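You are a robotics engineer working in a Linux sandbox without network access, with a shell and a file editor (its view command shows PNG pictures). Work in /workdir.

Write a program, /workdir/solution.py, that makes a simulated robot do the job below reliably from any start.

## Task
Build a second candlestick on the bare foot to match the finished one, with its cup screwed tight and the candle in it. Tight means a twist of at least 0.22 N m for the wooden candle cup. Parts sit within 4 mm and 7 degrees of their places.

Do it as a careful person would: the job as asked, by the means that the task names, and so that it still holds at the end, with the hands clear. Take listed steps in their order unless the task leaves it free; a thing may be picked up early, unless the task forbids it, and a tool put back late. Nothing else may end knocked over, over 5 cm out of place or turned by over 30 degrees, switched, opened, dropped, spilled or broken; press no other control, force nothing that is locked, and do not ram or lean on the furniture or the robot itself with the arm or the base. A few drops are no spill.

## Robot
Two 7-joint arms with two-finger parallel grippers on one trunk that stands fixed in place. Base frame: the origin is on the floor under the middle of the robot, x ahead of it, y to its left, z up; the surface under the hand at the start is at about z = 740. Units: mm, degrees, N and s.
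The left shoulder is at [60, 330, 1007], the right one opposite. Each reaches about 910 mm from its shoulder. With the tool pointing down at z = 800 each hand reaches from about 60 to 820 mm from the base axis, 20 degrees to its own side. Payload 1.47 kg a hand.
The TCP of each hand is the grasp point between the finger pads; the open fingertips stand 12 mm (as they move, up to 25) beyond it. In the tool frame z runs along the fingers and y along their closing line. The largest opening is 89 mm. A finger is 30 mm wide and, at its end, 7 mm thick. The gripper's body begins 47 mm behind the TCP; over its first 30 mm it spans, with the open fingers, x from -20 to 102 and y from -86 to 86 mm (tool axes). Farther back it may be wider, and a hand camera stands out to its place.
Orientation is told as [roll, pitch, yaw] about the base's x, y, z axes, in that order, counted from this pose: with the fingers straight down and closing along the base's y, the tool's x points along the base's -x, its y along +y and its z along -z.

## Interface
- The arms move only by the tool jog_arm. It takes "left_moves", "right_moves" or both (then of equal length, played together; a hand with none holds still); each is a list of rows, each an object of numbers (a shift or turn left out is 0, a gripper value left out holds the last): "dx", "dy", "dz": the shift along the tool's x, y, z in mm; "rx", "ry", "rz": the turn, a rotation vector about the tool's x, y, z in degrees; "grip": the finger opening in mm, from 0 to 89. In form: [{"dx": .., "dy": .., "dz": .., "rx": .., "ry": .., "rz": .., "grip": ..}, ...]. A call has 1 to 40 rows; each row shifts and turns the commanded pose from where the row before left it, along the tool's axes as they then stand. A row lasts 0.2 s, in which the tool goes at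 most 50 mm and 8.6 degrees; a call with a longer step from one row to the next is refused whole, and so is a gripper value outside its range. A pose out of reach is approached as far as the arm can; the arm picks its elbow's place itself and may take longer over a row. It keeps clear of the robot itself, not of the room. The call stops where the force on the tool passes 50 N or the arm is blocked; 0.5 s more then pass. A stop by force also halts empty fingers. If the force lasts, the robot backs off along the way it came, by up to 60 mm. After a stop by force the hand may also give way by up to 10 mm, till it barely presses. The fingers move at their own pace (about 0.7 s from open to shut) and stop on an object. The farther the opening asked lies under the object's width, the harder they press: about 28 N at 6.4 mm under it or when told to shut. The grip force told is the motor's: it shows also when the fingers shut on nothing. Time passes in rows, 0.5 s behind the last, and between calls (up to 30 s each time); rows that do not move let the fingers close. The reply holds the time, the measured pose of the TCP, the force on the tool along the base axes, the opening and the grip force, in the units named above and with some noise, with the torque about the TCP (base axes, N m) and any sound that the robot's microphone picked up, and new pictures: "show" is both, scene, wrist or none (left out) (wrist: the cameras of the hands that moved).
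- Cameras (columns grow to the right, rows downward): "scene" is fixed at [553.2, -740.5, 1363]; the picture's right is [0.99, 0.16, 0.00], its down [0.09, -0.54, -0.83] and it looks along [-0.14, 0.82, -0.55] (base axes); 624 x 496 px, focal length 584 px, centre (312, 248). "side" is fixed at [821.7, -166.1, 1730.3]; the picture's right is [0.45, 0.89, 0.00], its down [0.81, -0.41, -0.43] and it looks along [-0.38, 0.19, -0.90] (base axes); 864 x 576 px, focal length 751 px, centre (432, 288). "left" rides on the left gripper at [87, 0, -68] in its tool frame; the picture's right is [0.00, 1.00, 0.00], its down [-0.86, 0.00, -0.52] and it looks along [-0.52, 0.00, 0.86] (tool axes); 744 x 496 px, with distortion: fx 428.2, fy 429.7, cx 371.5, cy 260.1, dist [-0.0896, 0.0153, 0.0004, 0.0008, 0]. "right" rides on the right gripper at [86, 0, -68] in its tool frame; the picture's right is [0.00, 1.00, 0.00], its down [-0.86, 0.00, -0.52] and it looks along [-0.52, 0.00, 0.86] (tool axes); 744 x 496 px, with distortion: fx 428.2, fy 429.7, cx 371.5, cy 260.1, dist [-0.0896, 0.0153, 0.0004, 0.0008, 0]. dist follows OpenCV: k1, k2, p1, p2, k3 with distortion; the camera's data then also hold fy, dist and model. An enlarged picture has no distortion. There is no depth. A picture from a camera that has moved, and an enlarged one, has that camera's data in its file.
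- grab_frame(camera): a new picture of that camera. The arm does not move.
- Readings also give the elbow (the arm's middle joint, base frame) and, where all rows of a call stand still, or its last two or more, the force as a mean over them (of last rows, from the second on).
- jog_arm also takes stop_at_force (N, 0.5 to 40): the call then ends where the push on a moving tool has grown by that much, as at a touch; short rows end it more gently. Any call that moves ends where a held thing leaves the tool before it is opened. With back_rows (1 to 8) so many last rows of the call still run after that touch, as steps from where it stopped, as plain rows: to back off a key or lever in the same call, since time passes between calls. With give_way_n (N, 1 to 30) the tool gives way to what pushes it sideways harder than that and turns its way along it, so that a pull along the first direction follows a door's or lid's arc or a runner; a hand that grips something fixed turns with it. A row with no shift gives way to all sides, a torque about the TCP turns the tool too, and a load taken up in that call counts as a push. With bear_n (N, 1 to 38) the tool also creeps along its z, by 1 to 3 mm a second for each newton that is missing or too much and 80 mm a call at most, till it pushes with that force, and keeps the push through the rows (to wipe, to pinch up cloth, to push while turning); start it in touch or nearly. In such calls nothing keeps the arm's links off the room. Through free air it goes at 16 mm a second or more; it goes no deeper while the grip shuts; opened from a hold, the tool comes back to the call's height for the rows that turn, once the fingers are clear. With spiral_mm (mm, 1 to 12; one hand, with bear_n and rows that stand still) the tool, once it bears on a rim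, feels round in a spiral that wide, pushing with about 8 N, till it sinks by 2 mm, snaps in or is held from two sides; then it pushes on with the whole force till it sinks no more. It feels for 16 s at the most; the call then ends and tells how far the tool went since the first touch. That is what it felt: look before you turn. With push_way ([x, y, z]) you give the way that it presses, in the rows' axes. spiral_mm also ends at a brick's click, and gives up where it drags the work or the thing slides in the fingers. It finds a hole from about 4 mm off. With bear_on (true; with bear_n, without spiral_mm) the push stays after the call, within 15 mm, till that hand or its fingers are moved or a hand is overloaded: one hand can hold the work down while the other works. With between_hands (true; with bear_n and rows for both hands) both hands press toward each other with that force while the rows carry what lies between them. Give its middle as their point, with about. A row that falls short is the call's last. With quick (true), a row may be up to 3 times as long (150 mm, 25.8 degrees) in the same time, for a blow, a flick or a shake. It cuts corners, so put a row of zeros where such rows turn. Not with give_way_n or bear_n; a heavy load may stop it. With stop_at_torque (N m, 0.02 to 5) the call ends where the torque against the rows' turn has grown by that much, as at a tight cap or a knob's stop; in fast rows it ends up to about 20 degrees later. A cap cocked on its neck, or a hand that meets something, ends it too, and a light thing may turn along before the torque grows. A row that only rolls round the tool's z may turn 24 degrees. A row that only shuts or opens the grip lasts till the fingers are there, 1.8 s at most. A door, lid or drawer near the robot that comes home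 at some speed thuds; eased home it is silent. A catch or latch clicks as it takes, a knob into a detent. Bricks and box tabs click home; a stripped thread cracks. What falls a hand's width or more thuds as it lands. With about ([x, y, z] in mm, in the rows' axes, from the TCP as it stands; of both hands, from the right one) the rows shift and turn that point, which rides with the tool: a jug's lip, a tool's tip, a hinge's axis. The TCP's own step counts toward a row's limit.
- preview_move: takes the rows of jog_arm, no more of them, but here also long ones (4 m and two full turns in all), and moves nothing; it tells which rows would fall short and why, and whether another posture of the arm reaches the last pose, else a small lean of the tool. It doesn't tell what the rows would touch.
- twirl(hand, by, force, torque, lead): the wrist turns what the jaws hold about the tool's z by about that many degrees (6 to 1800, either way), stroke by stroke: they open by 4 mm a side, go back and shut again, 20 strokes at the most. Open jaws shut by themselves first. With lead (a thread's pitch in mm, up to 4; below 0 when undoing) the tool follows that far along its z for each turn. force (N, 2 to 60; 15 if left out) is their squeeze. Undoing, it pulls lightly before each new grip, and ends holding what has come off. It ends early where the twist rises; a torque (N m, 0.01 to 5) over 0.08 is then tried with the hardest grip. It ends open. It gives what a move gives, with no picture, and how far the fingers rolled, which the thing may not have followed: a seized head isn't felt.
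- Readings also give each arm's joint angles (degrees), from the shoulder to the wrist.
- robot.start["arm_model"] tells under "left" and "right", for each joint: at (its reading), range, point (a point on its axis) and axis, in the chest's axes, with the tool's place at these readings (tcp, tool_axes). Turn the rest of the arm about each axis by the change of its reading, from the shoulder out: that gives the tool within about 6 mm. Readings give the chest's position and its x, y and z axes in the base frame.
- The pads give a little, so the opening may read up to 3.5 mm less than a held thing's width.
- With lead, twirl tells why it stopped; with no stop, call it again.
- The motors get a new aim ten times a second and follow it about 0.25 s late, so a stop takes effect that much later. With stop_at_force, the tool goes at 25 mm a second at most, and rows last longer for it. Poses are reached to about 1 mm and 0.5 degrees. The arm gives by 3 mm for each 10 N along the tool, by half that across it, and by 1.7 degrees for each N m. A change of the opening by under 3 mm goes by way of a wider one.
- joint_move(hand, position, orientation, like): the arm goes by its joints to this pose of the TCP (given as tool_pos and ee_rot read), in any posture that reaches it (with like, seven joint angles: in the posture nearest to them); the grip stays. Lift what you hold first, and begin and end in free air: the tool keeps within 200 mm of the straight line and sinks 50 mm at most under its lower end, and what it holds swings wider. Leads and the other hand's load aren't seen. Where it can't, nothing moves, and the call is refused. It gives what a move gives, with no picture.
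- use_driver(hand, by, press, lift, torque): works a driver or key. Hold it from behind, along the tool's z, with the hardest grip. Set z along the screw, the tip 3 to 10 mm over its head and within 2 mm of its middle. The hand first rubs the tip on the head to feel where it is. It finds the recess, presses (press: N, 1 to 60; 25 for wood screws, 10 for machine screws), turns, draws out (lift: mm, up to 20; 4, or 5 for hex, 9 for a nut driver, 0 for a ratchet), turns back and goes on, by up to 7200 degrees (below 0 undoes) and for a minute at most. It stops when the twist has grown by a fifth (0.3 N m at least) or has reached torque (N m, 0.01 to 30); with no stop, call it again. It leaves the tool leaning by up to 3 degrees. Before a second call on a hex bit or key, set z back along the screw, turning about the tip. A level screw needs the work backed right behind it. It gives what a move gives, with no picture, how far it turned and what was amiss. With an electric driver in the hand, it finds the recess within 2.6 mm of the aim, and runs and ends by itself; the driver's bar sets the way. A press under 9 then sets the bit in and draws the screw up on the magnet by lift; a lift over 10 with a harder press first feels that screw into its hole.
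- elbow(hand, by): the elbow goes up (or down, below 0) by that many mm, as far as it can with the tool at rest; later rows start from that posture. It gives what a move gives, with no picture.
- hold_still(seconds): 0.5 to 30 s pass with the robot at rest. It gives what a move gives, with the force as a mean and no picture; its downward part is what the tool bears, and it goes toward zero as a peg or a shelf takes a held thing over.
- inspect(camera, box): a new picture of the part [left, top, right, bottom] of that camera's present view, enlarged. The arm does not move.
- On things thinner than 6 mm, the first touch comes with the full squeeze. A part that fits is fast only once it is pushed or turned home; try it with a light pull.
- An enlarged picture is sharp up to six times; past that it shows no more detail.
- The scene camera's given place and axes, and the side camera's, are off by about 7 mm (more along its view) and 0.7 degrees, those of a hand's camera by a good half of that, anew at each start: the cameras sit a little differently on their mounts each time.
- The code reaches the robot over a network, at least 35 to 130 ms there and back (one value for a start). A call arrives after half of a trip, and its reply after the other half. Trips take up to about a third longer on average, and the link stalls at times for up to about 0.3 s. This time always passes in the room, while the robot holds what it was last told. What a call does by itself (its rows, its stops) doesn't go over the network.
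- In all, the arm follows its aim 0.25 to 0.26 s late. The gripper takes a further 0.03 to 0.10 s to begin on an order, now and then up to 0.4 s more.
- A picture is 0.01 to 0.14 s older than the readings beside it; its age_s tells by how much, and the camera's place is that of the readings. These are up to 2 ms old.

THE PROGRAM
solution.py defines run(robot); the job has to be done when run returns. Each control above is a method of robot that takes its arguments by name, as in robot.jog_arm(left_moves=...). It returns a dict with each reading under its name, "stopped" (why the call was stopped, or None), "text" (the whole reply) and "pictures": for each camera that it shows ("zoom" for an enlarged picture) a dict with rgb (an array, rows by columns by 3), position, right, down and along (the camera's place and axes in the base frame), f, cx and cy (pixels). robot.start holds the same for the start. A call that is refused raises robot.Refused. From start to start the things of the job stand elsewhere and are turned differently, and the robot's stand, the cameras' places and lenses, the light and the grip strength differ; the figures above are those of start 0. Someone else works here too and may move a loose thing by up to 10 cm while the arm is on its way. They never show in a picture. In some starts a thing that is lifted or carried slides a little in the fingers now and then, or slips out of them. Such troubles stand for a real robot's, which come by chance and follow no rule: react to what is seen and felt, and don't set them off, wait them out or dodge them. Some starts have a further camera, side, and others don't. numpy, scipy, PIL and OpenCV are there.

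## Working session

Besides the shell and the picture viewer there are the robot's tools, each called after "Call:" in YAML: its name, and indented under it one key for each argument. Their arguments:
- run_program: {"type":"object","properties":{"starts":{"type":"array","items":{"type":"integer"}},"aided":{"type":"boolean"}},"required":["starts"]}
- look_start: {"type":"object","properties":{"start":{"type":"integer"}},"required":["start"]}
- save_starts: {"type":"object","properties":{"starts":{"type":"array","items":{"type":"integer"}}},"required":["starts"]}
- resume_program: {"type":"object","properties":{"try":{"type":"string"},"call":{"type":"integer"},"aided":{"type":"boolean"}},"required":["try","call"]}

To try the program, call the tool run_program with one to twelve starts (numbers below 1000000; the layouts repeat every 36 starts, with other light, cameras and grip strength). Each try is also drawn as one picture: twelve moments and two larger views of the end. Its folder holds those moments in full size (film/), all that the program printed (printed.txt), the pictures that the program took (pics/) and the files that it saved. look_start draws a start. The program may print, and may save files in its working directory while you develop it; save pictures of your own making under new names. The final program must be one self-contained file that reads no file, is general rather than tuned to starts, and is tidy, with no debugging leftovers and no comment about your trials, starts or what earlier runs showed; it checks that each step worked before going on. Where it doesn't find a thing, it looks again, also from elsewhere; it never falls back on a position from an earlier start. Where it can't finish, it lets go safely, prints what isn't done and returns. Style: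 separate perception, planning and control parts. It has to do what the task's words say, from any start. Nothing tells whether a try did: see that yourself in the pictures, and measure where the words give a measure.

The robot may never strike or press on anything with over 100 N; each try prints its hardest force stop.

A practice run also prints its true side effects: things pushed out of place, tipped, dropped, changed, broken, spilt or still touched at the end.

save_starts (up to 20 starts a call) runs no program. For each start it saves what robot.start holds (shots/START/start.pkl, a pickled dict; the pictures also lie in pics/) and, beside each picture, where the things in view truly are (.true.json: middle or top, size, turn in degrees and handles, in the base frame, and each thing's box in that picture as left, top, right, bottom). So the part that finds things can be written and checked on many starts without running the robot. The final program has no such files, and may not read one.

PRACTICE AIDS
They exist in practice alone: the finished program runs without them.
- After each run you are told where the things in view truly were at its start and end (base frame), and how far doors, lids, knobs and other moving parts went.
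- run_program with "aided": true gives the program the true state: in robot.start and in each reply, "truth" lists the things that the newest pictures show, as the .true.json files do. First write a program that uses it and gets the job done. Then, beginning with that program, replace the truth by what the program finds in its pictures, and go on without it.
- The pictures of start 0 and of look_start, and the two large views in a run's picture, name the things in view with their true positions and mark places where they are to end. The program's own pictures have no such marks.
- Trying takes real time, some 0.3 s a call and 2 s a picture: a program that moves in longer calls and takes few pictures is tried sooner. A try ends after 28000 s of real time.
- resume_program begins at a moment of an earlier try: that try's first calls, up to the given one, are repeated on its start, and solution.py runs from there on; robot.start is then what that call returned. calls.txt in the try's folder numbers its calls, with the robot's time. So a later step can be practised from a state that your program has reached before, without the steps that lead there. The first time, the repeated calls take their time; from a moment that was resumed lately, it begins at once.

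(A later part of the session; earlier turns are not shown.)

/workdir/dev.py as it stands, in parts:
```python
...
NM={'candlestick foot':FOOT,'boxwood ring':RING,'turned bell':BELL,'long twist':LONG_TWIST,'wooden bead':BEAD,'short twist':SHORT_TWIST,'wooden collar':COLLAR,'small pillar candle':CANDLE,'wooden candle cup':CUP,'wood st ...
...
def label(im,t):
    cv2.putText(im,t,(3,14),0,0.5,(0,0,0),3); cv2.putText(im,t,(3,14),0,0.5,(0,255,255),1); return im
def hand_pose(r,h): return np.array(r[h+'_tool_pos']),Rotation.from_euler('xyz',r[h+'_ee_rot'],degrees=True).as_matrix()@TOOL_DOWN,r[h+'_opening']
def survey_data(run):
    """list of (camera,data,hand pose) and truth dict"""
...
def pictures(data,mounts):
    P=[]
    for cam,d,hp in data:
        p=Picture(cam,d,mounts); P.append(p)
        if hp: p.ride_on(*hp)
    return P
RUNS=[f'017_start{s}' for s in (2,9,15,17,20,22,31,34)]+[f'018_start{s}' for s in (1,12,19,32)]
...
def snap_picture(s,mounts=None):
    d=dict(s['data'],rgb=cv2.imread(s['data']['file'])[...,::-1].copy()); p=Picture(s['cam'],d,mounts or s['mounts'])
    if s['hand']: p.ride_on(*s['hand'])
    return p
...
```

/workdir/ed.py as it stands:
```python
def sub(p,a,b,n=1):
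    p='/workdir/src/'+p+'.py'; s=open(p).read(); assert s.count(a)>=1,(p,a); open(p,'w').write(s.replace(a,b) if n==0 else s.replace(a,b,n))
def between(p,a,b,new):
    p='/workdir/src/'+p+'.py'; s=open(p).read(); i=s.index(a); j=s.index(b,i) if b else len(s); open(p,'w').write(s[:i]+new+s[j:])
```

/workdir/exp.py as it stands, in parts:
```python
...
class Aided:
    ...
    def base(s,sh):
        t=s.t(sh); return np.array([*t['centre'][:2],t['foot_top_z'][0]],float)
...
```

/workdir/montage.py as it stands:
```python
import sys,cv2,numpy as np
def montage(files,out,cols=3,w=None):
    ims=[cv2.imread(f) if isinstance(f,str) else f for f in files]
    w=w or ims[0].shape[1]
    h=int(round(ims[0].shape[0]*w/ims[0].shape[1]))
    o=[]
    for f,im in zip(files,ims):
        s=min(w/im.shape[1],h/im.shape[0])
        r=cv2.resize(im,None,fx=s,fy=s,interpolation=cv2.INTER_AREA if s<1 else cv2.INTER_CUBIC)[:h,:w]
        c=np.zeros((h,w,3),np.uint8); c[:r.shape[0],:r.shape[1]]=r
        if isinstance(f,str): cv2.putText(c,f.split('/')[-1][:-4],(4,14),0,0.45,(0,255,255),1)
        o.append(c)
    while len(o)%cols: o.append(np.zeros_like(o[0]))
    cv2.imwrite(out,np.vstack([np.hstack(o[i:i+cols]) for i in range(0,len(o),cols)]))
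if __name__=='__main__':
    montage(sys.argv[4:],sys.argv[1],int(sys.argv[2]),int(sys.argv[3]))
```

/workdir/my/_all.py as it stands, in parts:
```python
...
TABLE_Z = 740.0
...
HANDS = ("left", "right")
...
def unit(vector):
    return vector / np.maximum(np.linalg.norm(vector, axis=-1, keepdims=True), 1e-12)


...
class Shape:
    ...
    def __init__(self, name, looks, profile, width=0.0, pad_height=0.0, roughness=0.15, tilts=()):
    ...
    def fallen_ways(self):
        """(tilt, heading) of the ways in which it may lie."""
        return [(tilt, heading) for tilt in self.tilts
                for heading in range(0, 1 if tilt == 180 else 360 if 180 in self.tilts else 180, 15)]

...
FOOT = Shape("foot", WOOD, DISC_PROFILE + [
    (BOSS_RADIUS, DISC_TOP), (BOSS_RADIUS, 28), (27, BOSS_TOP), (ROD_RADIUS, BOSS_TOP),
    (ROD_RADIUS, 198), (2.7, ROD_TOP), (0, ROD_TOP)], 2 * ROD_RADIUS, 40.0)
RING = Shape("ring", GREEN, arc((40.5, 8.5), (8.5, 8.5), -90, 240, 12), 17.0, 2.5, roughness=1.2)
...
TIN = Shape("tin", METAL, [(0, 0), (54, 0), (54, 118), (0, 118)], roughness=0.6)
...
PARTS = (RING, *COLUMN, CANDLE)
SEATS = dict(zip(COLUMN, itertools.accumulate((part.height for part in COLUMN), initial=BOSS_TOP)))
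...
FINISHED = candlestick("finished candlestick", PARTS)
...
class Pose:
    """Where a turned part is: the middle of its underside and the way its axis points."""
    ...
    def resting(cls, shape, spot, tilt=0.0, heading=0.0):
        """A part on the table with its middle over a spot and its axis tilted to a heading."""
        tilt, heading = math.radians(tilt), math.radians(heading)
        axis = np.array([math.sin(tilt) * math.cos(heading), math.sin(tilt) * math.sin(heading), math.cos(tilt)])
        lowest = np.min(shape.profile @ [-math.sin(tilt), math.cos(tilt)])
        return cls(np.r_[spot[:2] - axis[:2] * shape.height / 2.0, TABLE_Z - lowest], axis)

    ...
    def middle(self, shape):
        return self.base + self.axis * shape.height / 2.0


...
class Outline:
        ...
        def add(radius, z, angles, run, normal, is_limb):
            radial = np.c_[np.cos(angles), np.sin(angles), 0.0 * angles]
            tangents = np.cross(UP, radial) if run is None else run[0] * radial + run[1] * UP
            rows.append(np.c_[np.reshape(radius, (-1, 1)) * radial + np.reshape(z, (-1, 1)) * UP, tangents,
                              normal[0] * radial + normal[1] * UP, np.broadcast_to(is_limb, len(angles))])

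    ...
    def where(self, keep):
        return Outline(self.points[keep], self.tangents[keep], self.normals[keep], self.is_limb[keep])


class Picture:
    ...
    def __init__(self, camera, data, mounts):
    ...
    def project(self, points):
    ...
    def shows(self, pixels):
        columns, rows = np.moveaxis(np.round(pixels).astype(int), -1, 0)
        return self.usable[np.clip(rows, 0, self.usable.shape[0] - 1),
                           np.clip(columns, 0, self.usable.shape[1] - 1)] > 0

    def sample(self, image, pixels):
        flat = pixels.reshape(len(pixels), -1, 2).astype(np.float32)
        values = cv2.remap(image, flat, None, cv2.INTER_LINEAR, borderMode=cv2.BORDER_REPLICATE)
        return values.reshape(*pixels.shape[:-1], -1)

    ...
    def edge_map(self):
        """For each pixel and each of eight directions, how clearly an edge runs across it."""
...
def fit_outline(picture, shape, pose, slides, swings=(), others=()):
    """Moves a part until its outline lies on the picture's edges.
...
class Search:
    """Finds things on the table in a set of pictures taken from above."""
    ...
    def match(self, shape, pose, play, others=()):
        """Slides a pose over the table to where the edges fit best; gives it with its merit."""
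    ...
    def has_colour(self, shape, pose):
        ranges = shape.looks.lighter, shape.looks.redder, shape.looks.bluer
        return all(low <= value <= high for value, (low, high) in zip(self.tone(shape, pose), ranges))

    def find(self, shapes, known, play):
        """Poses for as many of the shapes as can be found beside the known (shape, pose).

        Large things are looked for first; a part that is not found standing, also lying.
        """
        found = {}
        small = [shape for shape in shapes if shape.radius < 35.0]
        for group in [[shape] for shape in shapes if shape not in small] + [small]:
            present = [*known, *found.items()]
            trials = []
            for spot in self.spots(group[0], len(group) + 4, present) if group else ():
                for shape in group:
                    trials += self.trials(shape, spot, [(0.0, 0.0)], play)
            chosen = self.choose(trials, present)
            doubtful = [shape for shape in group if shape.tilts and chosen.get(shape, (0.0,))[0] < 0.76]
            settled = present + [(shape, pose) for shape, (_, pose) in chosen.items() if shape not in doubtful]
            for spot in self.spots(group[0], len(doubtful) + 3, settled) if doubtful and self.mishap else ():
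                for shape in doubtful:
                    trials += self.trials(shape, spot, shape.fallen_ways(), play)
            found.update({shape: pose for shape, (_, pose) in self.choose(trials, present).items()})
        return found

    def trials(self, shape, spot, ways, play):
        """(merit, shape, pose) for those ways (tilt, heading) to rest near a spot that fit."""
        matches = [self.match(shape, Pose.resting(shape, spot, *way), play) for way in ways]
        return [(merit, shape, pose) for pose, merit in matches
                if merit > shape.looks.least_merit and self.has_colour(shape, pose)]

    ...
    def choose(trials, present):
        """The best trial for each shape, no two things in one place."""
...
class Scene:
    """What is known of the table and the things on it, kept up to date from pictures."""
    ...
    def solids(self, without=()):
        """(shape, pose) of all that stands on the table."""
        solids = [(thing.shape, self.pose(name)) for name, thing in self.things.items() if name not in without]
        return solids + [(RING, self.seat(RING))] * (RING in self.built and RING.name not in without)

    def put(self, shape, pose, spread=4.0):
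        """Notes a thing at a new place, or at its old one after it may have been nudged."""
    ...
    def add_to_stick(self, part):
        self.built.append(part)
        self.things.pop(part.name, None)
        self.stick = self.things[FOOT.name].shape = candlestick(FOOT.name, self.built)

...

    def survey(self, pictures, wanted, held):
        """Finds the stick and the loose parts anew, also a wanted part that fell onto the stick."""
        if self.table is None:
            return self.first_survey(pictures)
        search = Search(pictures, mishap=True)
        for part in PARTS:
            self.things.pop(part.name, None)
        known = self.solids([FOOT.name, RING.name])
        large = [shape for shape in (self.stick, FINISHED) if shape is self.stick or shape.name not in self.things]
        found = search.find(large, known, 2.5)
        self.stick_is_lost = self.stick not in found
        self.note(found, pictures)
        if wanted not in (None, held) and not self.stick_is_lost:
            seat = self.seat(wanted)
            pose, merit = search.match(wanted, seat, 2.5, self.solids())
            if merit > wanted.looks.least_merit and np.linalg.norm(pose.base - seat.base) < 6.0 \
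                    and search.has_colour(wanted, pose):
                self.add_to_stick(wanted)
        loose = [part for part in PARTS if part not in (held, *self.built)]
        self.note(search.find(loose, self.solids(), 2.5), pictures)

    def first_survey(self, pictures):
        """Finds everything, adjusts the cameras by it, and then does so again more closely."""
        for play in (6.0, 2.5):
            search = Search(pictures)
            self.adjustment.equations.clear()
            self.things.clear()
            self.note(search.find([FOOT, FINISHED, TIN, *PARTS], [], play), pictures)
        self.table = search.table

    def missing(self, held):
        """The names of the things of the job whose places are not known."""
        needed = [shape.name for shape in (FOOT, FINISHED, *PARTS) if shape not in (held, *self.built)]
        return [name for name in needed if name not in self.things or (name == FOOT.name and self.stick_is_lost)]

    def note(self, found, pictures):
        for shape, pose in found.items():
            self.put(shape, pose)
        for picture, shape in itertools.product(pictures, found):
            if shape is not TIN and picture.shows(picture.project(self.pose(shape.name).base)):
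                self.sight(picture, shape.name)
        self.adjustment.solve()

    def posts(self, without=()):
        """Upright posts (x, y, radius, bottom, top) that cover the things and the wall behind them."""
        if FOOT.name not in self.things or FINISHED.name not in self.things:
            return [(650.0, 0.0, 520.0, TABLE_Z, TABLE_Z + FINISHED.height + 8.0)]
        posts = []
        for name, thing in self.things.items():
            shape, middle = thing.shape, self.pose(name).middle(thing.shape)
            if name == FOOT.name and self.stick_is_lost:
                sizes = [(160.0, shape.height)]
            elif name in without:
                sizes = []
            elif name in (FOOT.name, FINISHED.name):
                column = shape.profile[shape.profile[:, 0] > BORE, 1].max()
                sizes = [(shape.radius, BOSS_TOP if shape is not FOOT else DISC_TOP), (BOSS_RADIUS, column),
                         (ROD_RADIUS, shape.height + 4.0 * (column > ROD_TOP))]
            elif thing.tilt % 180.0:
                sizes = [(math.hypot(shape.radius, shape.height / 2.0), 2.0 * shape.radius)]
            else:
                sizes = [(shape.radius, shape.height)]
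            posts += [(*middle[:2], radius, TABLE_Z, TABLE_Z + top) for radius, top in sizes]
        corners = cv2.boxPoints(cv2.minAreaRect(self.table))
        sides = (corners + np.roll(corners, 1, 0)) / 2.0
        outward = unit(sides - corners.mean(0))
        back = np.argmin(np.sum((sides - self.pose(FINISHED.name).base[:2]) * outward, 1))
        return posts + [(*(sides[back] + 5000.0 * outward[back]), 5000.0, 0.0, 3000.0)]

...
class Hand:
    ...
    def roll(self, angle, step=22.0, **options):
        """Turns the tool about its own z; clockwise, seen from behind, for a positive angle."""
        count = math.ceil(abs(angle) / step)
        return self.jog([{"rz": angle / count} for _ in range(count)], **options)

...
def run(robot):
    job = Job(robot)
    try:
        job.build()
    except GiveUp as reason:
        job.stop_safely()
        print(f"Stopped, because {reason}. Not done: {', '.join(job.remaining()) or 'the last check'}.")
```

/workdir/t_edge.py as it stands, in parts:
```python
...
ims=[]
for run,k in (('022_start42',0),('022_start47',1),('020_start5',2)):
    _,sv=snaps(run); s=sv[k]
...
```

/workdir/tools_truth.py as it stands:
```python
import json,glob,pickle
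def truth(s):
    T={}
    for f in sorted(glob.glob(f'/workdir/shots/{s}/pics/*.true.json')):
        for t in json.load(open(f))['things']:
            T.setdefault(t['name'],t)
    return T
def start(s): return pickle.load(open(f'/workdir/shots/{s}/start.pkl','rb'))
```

View /workdir/my/m.png

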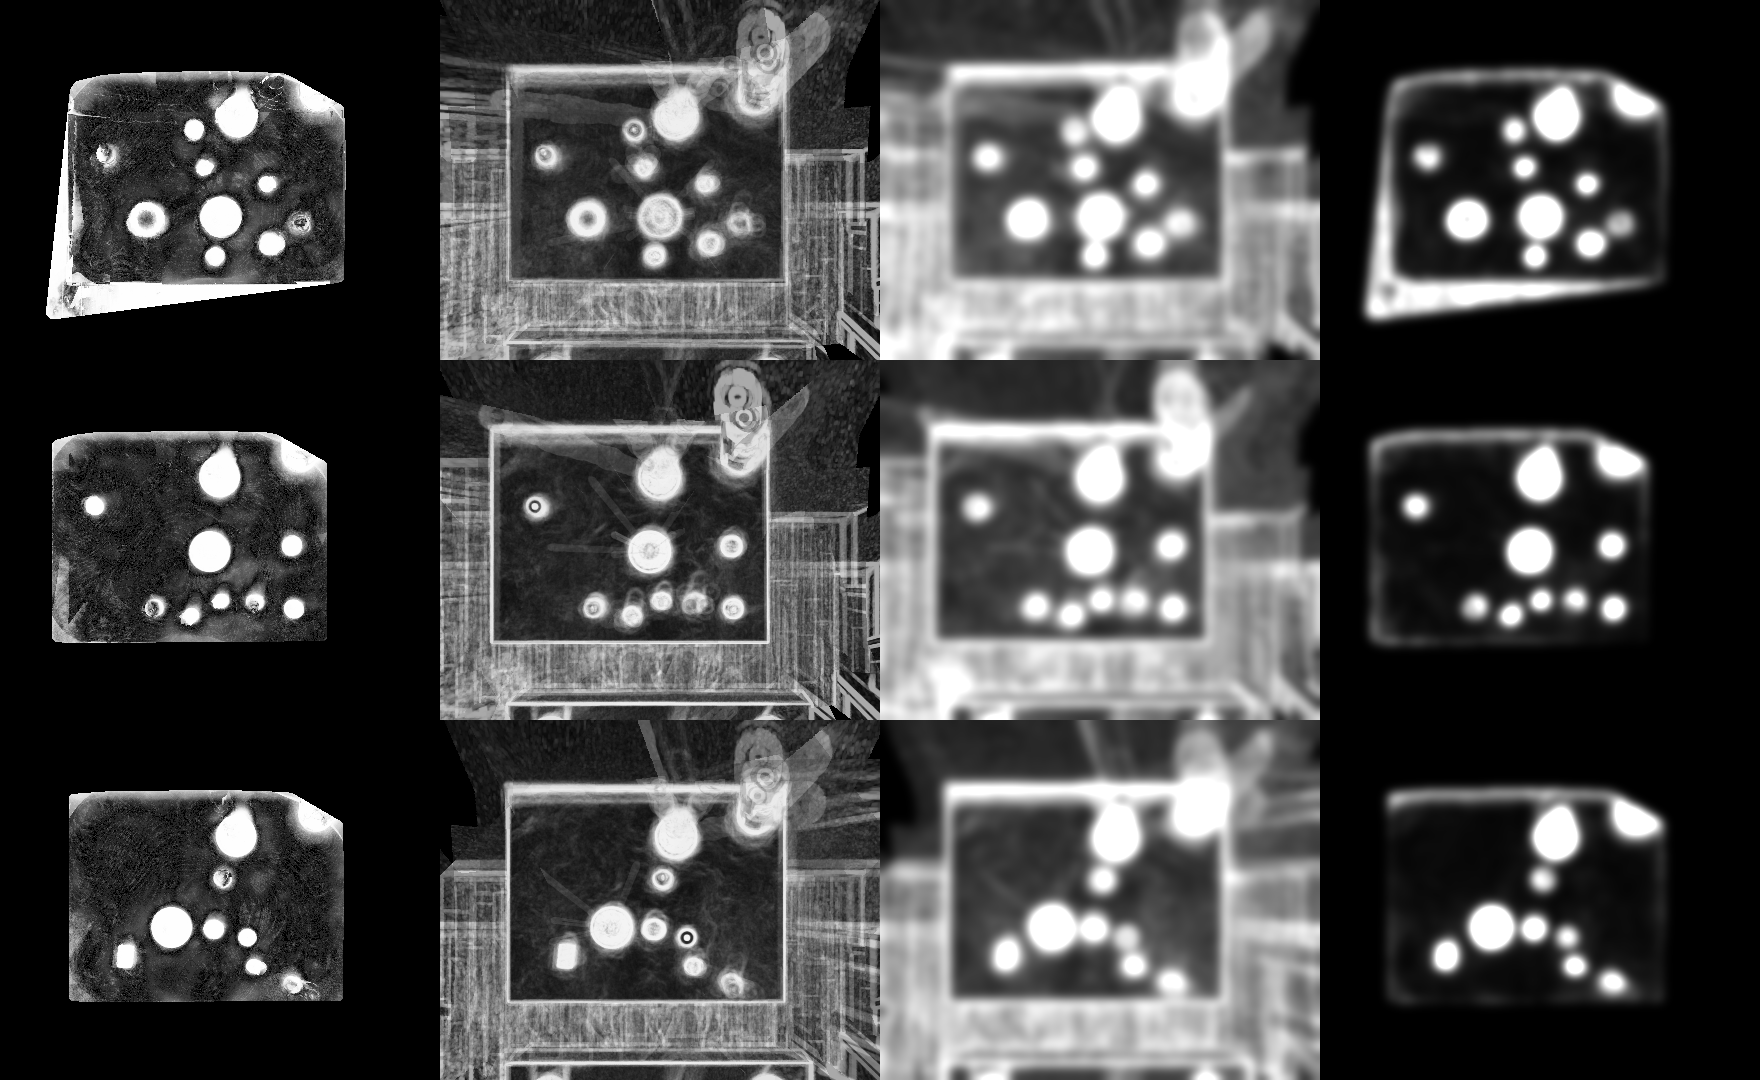

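```bash
cd /workdir && cat >> dev.py <<'E'
TRUE_NAMES=dict(NM,**{'finished candlestick':FINISHED})
def surveys_of(run):
    """each round of survey pictures in a run's log: dict(pics=[(cam,data,hand)],truth={name:t})"""
    st,log=pickle.load(open(f'/workdir/runs/{run}/log.pkl','rb'))
    files=[f for f in sorted(glob.glob(f'/workdir/runs/{run}/pics/*.png'),key=lambda f:int(os.path.basename(f).split('_')[0])) if '/000_' not in f]
    T={}; out=[]; k=0; cur=None; last=None
    for t in st.get('truth') or []:
        if t['name'] in TRUE_NAMES: T[TRUE_NAMES[t['name']].name]=t
    for n,(c,a,r) in enumerate(log):
        for t in r.get('truth') or []:
            if t['name'] in TRUE_NAMES: T[TRUE_NAMES[t['name']].name]=t
        if c=='jog_arm' and any('grip' not in x for h in HANDS for x in a.get(h+'_moves',[])): cur=None
        for cam,d in r.get('pictures',{}).items():
            d=dict(d,file=files[k]); k+=1
            if cam=='scene': cur=dict(pics=[],n=n); out.append(cur)
            if cur is not None: cur['pics'].append(dict(cam=cam,data=d,hand=hand_pose(r,cam) if cam in HANDS else None)); cur['truth']=dict(T)
    return [s for s in out if len(s['pics'])>4]
def true_state(T):
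    f=np.array(T['foot']['centre']); built=[]; held=None
    for p in PARTS:
        c=np.array(T[p.name]['centre'])
        if np.linalg.norm(c[:2]-f[:2])<6 and abs(c[2]-740-SEATS[p]-p.height/2)<7: built.append(p)
        elif c[2]>830: held=p
    return built,held
E
python - <<'E'
from ed import *
between('d_scene','    def __init__(self, pictures, mishap=False):','    def match(','''    def __init__(self, pictures):
        self.pictures = pictures
        self.grid = self.CORNER + self.PITCH * np.moveaxis(np.indices(self.CELLS), 0, -1)
        self.middle = np.linalg.norm(self.grid - (580.0, 0.0), axis=2) < 260.0
        self.table_tones = []
        tones, edginess = self.seen_from_above()
        bare = (np.ptp(tones, axis=2) < 0.17) & (np.abs(tones.mean(2)) < 0.5) & (edginess < 0.45)
        self.table = self.table_corners(bare)
        on_table = np.zeros(self.CELLS, np.uint8)
        cv2.fillConvexPoly(on_table, np.round((self.table - self.CORNER) / self.PITCH).astype(np.int32)[:, ::-1], 1)
        tones[on_table == 0] = np.median(tones[bare & self.middle], 0)
        coded = np.clip(200.0 + 100.0 * tones, 0, 255).astype(np.uint8)
        difference = coded - cv2.medianBlur(coded, 61).astype(float)
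        oddness = np.tanh(np.hypot(difference.mean(2) / 25.0, np.ptp(difference, axis=2) / 7.0))
        self.oddness = (0.25 + 0.75 * oddness) * edginess * ndimage.binary_erosion(on_table, iterations=4)

    def seen_from_above(self):
        """Maps of the table's plane: its tones against the table's own, and how full of edges it is."""
        points = np.dstack([self.grid, np.full(self.CELLS, TABLE_Z + 3.0)])
        layers, edges = [], 0.0
        for picture in self.pictures:
            pixels = picture.project(points)
            tones, shown = np.log(picture.sample(picture.colours, pixels) + 4.0), picture.shows(pixels)
            known = tones[shown & self.middle] if (shown & self.middle).any() else tones.reshape(-1, 3)
            self.table_tones.append(np.median(known[known.sum(1) >= np.median(known.sum(1))], 0))
            layers.append(np.where(shown[..., None], tones - self.table_tones[-1], np.inf))
            strongest = cv2.dilate(picture.edge_map.max(2).astype(np.float32), np.ones((3, 3)))
            edges = edges + picture.sample(strongest, pixels)[..., 0] * shown
        counts = np.isfinite(layers).sum(0, keepdims=True)
        tones = np.take_along_axis(np.sort(layers, 0), counts // 2, 0)[0]
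        tones[counts[0] == 0] = -3.0
        return tones, edges / (counts[0, ..., 0] + 0.5)

    def table_corners(self, bare):
        """The rectangle round the largest stretch of bare table, leaving out what juts from it."""
        labels, _ = ndimage.label(ndimage.binary_opening(bare, iterations=4))
        top = labels == np.argmax(np.bincount(labels[self.middle], weights=labels[self.middle] > 0))
        top = ndimage.binary_opening(ndimage.binary_fill_holes(top), iterations=16)
        return cv2.boxPoints(cv2.minAreaRect(self.grid[top].astype(np.float32)))

    def spots(self, shape, count, taken):
        """The likeliest spots for a thing of this size, away from those already taken."""
        reach = int(shape.radius / self.PITCH)
        disc = cv2.getStructuringElement(cv2.MORPH_ELLIPSE, (2 * reach + 1,) * 2).astype(float)
        oddness = self.oddness.copy()
        for other, pose in taken:
            oddness[np.linalg.norm(self.grid - pose.middle(other)[:2], axis=2) < other.radius + 10.0] = 0.0
        merit = cv2.filter2D(oddness, -1, disc / disc.sum())
        for _ in range(count):
            cell = np.unravel_index(np.argmax(merit), self.CELLS)
            if merit[cell] > 0.05:
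                yield self.grid[cell]
            merit[np.linalg.norm(self.grid - self.grid[cell], axis=2) < max(shape.radius, 35.0)] = 0.0

''')
E
cat > t_table.py <<'E'
from dev import *
from multiprocessing import Pool
def work(run):
    if run[:3] in('017','018'):
        data,T=survey_data(run); P=pictures(data,{c:np.zeros(6) for c in('left','right','scene','side')})
    else:
        s=surveys_of(run)[0]; T=s['truth']; M={c:np.zeros(6) for c in('left','right','scene','side')}; P=[snap_picture(q,M) for q in s['pics']]
    S=Search(P); im=cv2.cvtColor((np.clip(S.oddness*1.3,0,1)*255).astype('u1'),cv2.COLOR_GRAY2BGR)
    cv2.polylines(im,[np.round((S.table-S.CORNER)/3).astype('i4')[:,::-1]],True,(0,0,255),1)
    sz=sorted(np.linalg.norm(np.diff(S.table[:3],axis=0),axis=1))
    return label(im[::-1,::-1].copy(),f'{run} {len(P)} {sz[0]:.0f}x{sz[1]:.0f}')
if __name__=='__main__':
    runs=RUNS+sorted(os.path.basename(d) for d in glob.glob('runs/02[02]_*'))
    I=Pool(2).map(work,runs)
    cv2.imwrite('my/m.png',cv2.resize(np.vstack([np.hstack(I[i:i+6]) for i in range(0,30,6)]),None,fx=.72,fy=.72,interpolation=cv2.INTER_AREA))
E
time OMP_NUM_THREADS=1 python t_table.py
```

```text
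multiprocessing.pool.RemoteTraceback: 
"""
Traceback (most recent call last):
  File "/workdir/t_table.py", line 7, in work
    s=surveys_of(run)[0]; T=s['truth']; M={c:np.zeros(6) for c in('left','right','scene','side')}; P=[snap_picture(q,M) for q in s['pics']]
      ~~~~~~~~~~^^^^^
  File "/workdir/dev.py", line 71, in surveys_of
    if cur is not None: cur['pics'].append(dict(cam=cam,data=d,hand=hand_pose(r,cam) if cam in HANDS else None)); cur['truth']=dict(T)
                                                                    ~~~~~~~~~^^^^^^^
  File "/workdir/dev.py", line 25, in hand_pose
    def hand_pose(r,h): return np.array(r[h+'_tool_pos']),Rotation.from_euler('xyz',r[h+'_ee_rot'],degrees=True).as_matrix()@TOOL_DOWN,r[h+'_opening']
                                        ~^^^^^^^^^^^^^^^
KeyError: 'left_tool_pos'
"""

The above exception was the direct cause of the following exception:

Traceback (most recent call last):
  File "/workdir/t_table.py", line 14, in <module>
    I=Pool(2).map(work,runs)
KeyError: 'left_tool_pos'

real	0m37.950s
user	0m52.857s
sys	0m2.462s
```

View /workdir/my/m.png

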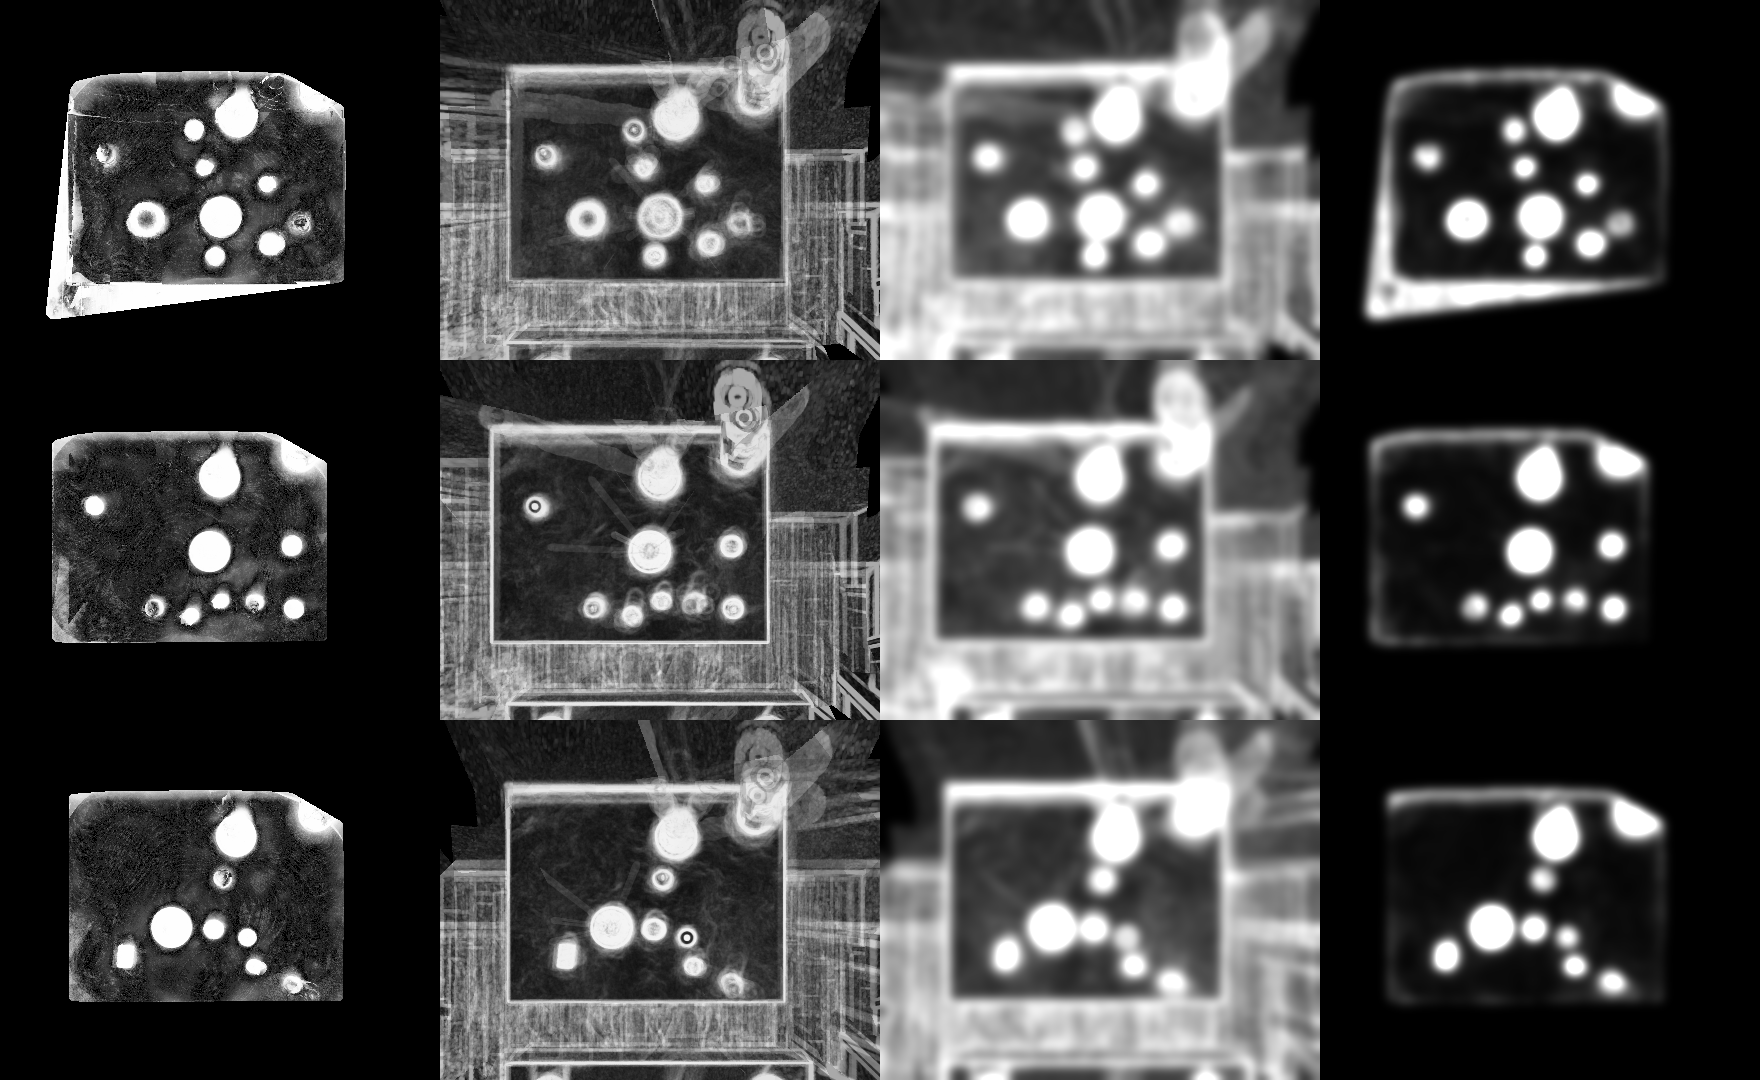

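```bash
cd /workdir && python - <<'E'
s=open('dev.py').read()
s=s.replace("    for n,(c,a,r) in enumerate(log):\n","    now=dict(st)\n    for n,(c,a,r) in enumerate(log):\n        now.update(r)\n").replace("hand=hand_pose(r,cam) if cam in HANDS else None)); cur","hand=hand_pose(now,cam) if cam in HANDS else None)); cur")
open('dev.py','w').write(s)
E
time OMP_NUM_THREADS=1 python t_table.py
```

```text
real	1m32.687s
user	2m22.154s
sys	0m5.317s
```

View /workdir/my/m.png

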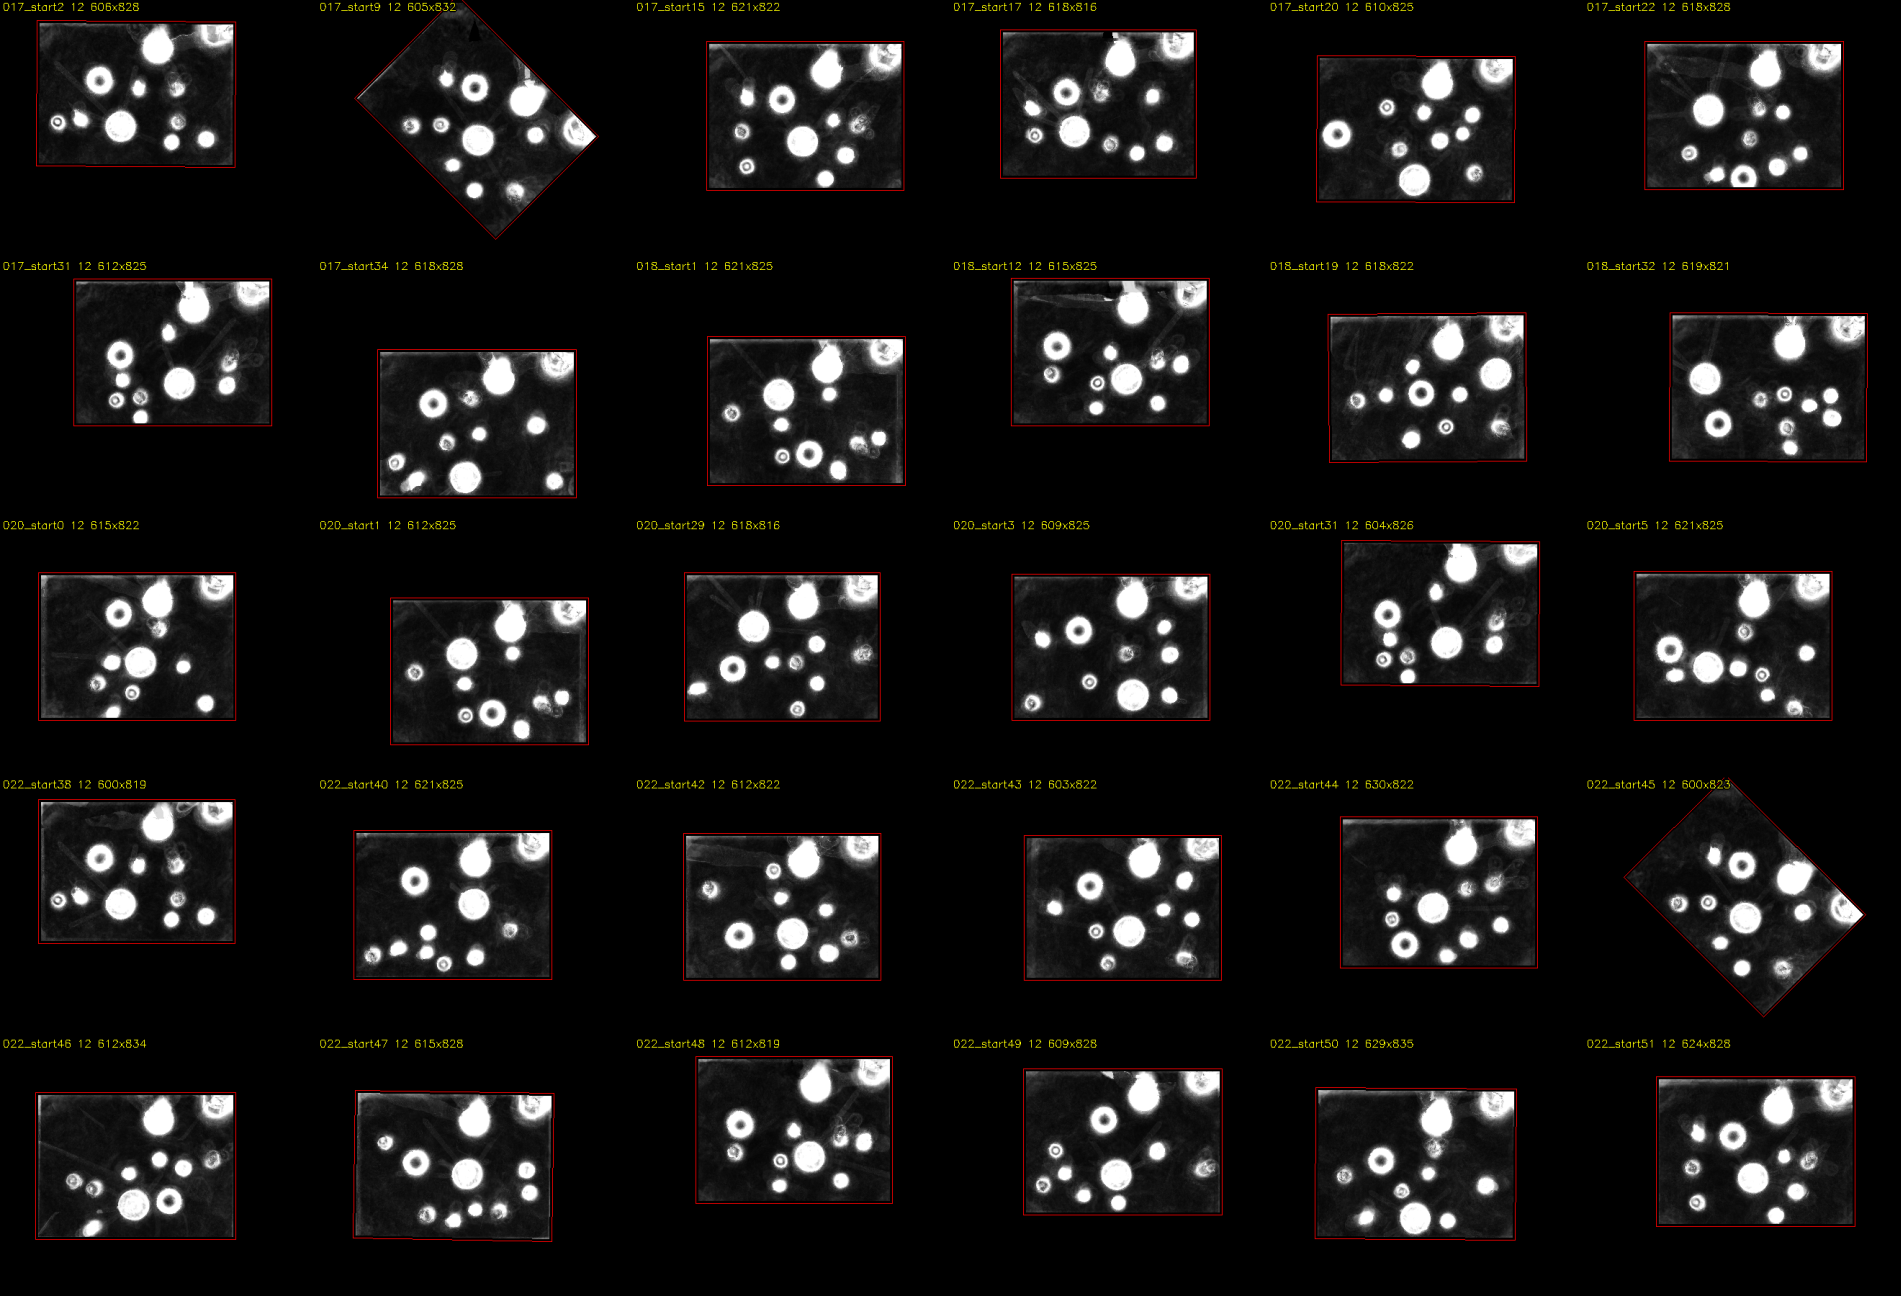

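```bash
cd /workdir && python - <<'E'
from ed import *
sub('d_scene',"        return cv2.boxPoints(cv2.minAreaRect(self.grid[top].astype(np.float32)))","""        middle, sizes, angle = cv2.minAreaRect(self.grid[top].astype(np.float32))
        return cv2.boxPoints((middle, tuple(np.add(sizes, 4.0 * self.PITCH)), angle))""")
sub('d_scene',"ndimage.binary_erosion(on_table, iterations=4)","ndimage.binary_erosion(on_table, iterations=6)")
between('d_scene','    def find(self','    def trials(','''    def find(self, shapes, known, play, may_lie=False):
        """Poses for as many of the shapes as can be found beside the known (shape, pose).

        Large things are looked for first. A part that is not clearly seen standing is looked
        for in more spots, and lying as well.
        """
        found = {}
        small = [shape for shape in shapes if shape.radius < 35.0]
        for group in filter(None, [[shape] for shape in shapes if shape not in small] + [small]):
            present = [*known, *found.items()]
            trials = []
            for spot, shape in itertools.product(self.spots(group[0], len(group) + 3, present), group):
                trials += self.trials(shape, spot, [(0.0, 0.0)], play)
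            chosen = self.choose(trials, present)
            doubtful = [shape for shape in group if chosen.get(shape, (0.0,))[0] < shape.looks.least_merit + 0.22]
            settled = present + [(shape, pose) for shape, (_, pose) in chosen.items() if shape not in doubtful]
            for rank, spot in enumerate(self.spots(group[0], len(doubtful) + 8, settled)):
                for shape in doubtful:
                    fallen = shape.fallen_ways() if may_lie and rank < len(doubtful) + 2 else []
                    trials += self.trials(shape, spot, [(0.0, 0.0), *fallen], play)
            found.update({shape: pose for shape, (_, pose) in self.choose(trials, present).items()})
        return found

''')
between('d_scene','    def survey(self','    def missing(','''    def first_survey(self, pictures):
        """Finds everything, adjusts the cameras by it, and then does so again more closely."""
        for play in (6.0, 2.5):
            search = Search(pictures)
            self.adjustment.equations.clear()
            self.things.clear()
            self.note(search.find([FOOT, FINISHED, TIN, *PARTS], [], play), pictures)
        self.table = search.table

    def survey(self, pictures, held, dropped):
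        """Finds the stick and the loose parts anew; a dropped part may have landed on its seat."""
        search = Search(pictures)
        for part in PARTS:
            self.things.pop(part.name, None)
        found = search.find([self.stick], self.solids([FOOT.name, RING.name]), 2.5)
        self.stick_is_lost = not found
        self.note(found, pictures)
        loose = [part for part in PARTS if part not in (held, *self.built)]
        found = search.find(loose, self.solids(), 2.5, may_lie=True)
        self.note(found, pictures)
        if dropped in loose and dropped not in found and self.is_seated(dropped, pictures):
            self.add_to_stick(dropped)

    def is_seated(self, part, pictures):
        seat = self.seat(part)
        fits = [fit_outline(picture, part, seat, np.diag([1.0, 1.0, 2.0]), (), self.solids()) for picture in pictures
                if picture.camera in HANDS and picture.shows(picture.project(seat.base))]
        return [(round(f.support,2),round(f.visible,2),round(f.pose.base[2]-seat.base[2],1)) for f in fits]

''')
sub('d_scene',"(*(sides[back] + 5000.0 * outward[back])","(*(sides[back] + 5015.0 * outward[back])")
sub('d_scene',"        corners = cv2.boxPoints(cv2.minAreaRect(self.table))\n        sides = (corners + np.roll(corners, 1, 0)) / 2.0\n        outward = unit(sides - corners.mean(0))","        sides = (self.table + np.roll(self.table, 1, 0)) / 2.0\n        outward = unit(sides - self.table.mean(0))")
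E
cat > t_seat.py <<'E'
from dev import *
from multiprocessing import Pool
def work(run):
    SV=surveys_of(run); S=Scene(('left','right','scene','side')); M=S.adjustment.mounts
    S.first_survey([snap_picture(q,M) for q in SV[0]['pics']]); out=[]
    for s in SV[:3]:
        T=s['truth']; built,held=true_state(T); P=[snap_picture(q,M) for q in s['pics']]; search=Search(P)
        for real,k in ((True,len(built)-1),(False,len(built))):
            if not 0<=k<8: continue
            S.built=[]; S.stick=S.things['foot'].shape=FOOT
            for p in PARTS: S.things.pop(p.name,None)
            for p in built[:k]: S.add_to_stick(p)
            S.put(S.stick,Pose.resting(S.stick,np.array(T['foot']['centre'])),0.01)
            part=PARTS[k]; seat=S.seat(part); pose,m=search.match(part,seat,2.5,S.solids()); F=np.array(S.is_seated(part,P)); F=F[F[:,1]>0.5]
            out.append(f'{run} {real} {part.name:12s} merit {m:.2f} {pose.base[:2]-seat.base[:2]} col {search.has_colour(part,seat)} n {len(F)} sup {np.median(F[:,0]):.2f} dz {np.median(F[:,2]):.1f} |dz| {np.median(abs(F[:,2])):.1f}')
    return out
if __name__=='__main__':
    for o in Pool(2).imap(work,['020_start5']+[f'022_start{s}' for s in (40,46,47,48,50,51)]): print('\n'.join(o),flush=True)
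E
time OMP_NUM_THREADS=1 python t_seat.py
```

```text
020_start5 False ring         merit 0.47 [ -3.75 -17.5 ] col False n 9 sup 0.05 dz 0.0 |dz| 0.7
020_start5 True bell         merit 0.78 [0. 0.] col True n 9 sup 0.81 dz -0.8 |dz| 1.0
020_start5 False long twist   merit 0.40 [-11.25   3.75] col False n 8 sup 0.61 dz -1.9 |dz| 2.4
020_start5 True bell         merit 0.78 [0. 0.] col True n 9 sup 0.83 dz -0.8 |dz| 0.8
020_start5 False long twist   merit 0.40 [-12.5    3.75] col False n 8 sup 0.54 dz -1.8 |dz| 2.3
022_start40 False ring         merit 0.50 [-12.5   -3.75] col False n 10 sup 0.07 dz 0.1 |dz| 0.5
022_start40 True bead         merit 0.83 [1.25 1.25] col True n 5 sup 0.77 dz -3.7 |dz| 3.7
022_start40 False short twist  merit 0.46 [-16.25  17.5 ] col False n 5 sup 0.25 dz 0.5 |dz| 2.0
022_start46 False ring         merit 0.43 [  5.  -17.5] col False n 9 sup 0.08 dz -0.5 |dz| 1.9
022_start46 True candle       merit 0.73 [0. 0.] col True n 6 sup 0.92 dz -0.7 |dz| 0.7
022_start46 True candle       merit 0.73 [0. 0.] col True n 6 sup 0.92 dz -0.5 |dz| 0.5
022_start47 False ring         merit 0.48 [-10.   -18.75] col False n 10 sup 0.04 dz -0.3 |dz| 0.9
022_start47 True ring         merit 0.71 [0. 0.] col True n 10 sup 1.00 dz 0.2 |dz| 1.4
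022_start47 False bell         merit 0.59 [-1.25  1.25] col True n 10 sup 0.42 dz 0.1 |dz| 1.9
022_start47 True ring         merit 0.73 [1.25 0.  ] col True n 6 sup 1.00 dz -0.8 |dz| 1.8
022_start47 False bell         merit 0.59 [0.   1.25] col True n 6 sup 0.51 dz -2.2 |dz| 2.6
022_start48 False ring         merit 0.51 [-16.25   6.25] col False n 8 sup 0.06 dz 0.2 |dz| 0.3
022_start48 True long twist   merit 0.78 [-1.25  0.  ] col True n 7 sup 0.87 dz 0.5 |dz| 1.5
022_start48 False bead         merit 0.36 [-10.    -1.25] col False n 6 sup 0.33 dz -0.5 |dz| 2.5
022_start50 False ring         merit 0.50 [15.  -2.5] col False n 10 sup 0.09 dz 0.4 |dz| 0.6
022_start50 False ring         merit 0.50 [15.   -3.75] col False n 10 sup 0.10 dz 0.3 |dz| 0.7
022_start50 True bell         merit 0.79 [0.   1.25] col True n 10 sup 0.84 dz -0.2 |dz| 0.7
022_start50 False long twist   merit 0.39 [11.25 12.5 ] col False n 8 sup 0.54 dz -0.8 |dz| 2.0
022_start51 False ring         merit 0.46 [-10.    16.25] col False n 10 sup 0.06 dz -0.2 |dz| 0.7
022_start51 True bell         merit 0.74 [-1.25  0.  ] col True n 10 sup 0.82 dz 0.0 |dz| 1.1
022_start51 False long twist   merit 0.39 [-11.25 -12.5 ] col False n 10 sup 0.61 dz -2.8 |dz| 3.0
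022_start51 True bell         merit 0.76 [-1.25  0.  ] col True n 6 sup 0.84 dz -0.4 |dz| 0.8
022_start51 False long twist   merit 0.31 [-15. -15.] col False n 6 sup 0.29 dz -2.3 |dz| 2.3
real	4m56.824s
user	8m49.706s
sys	0m5.119s
```

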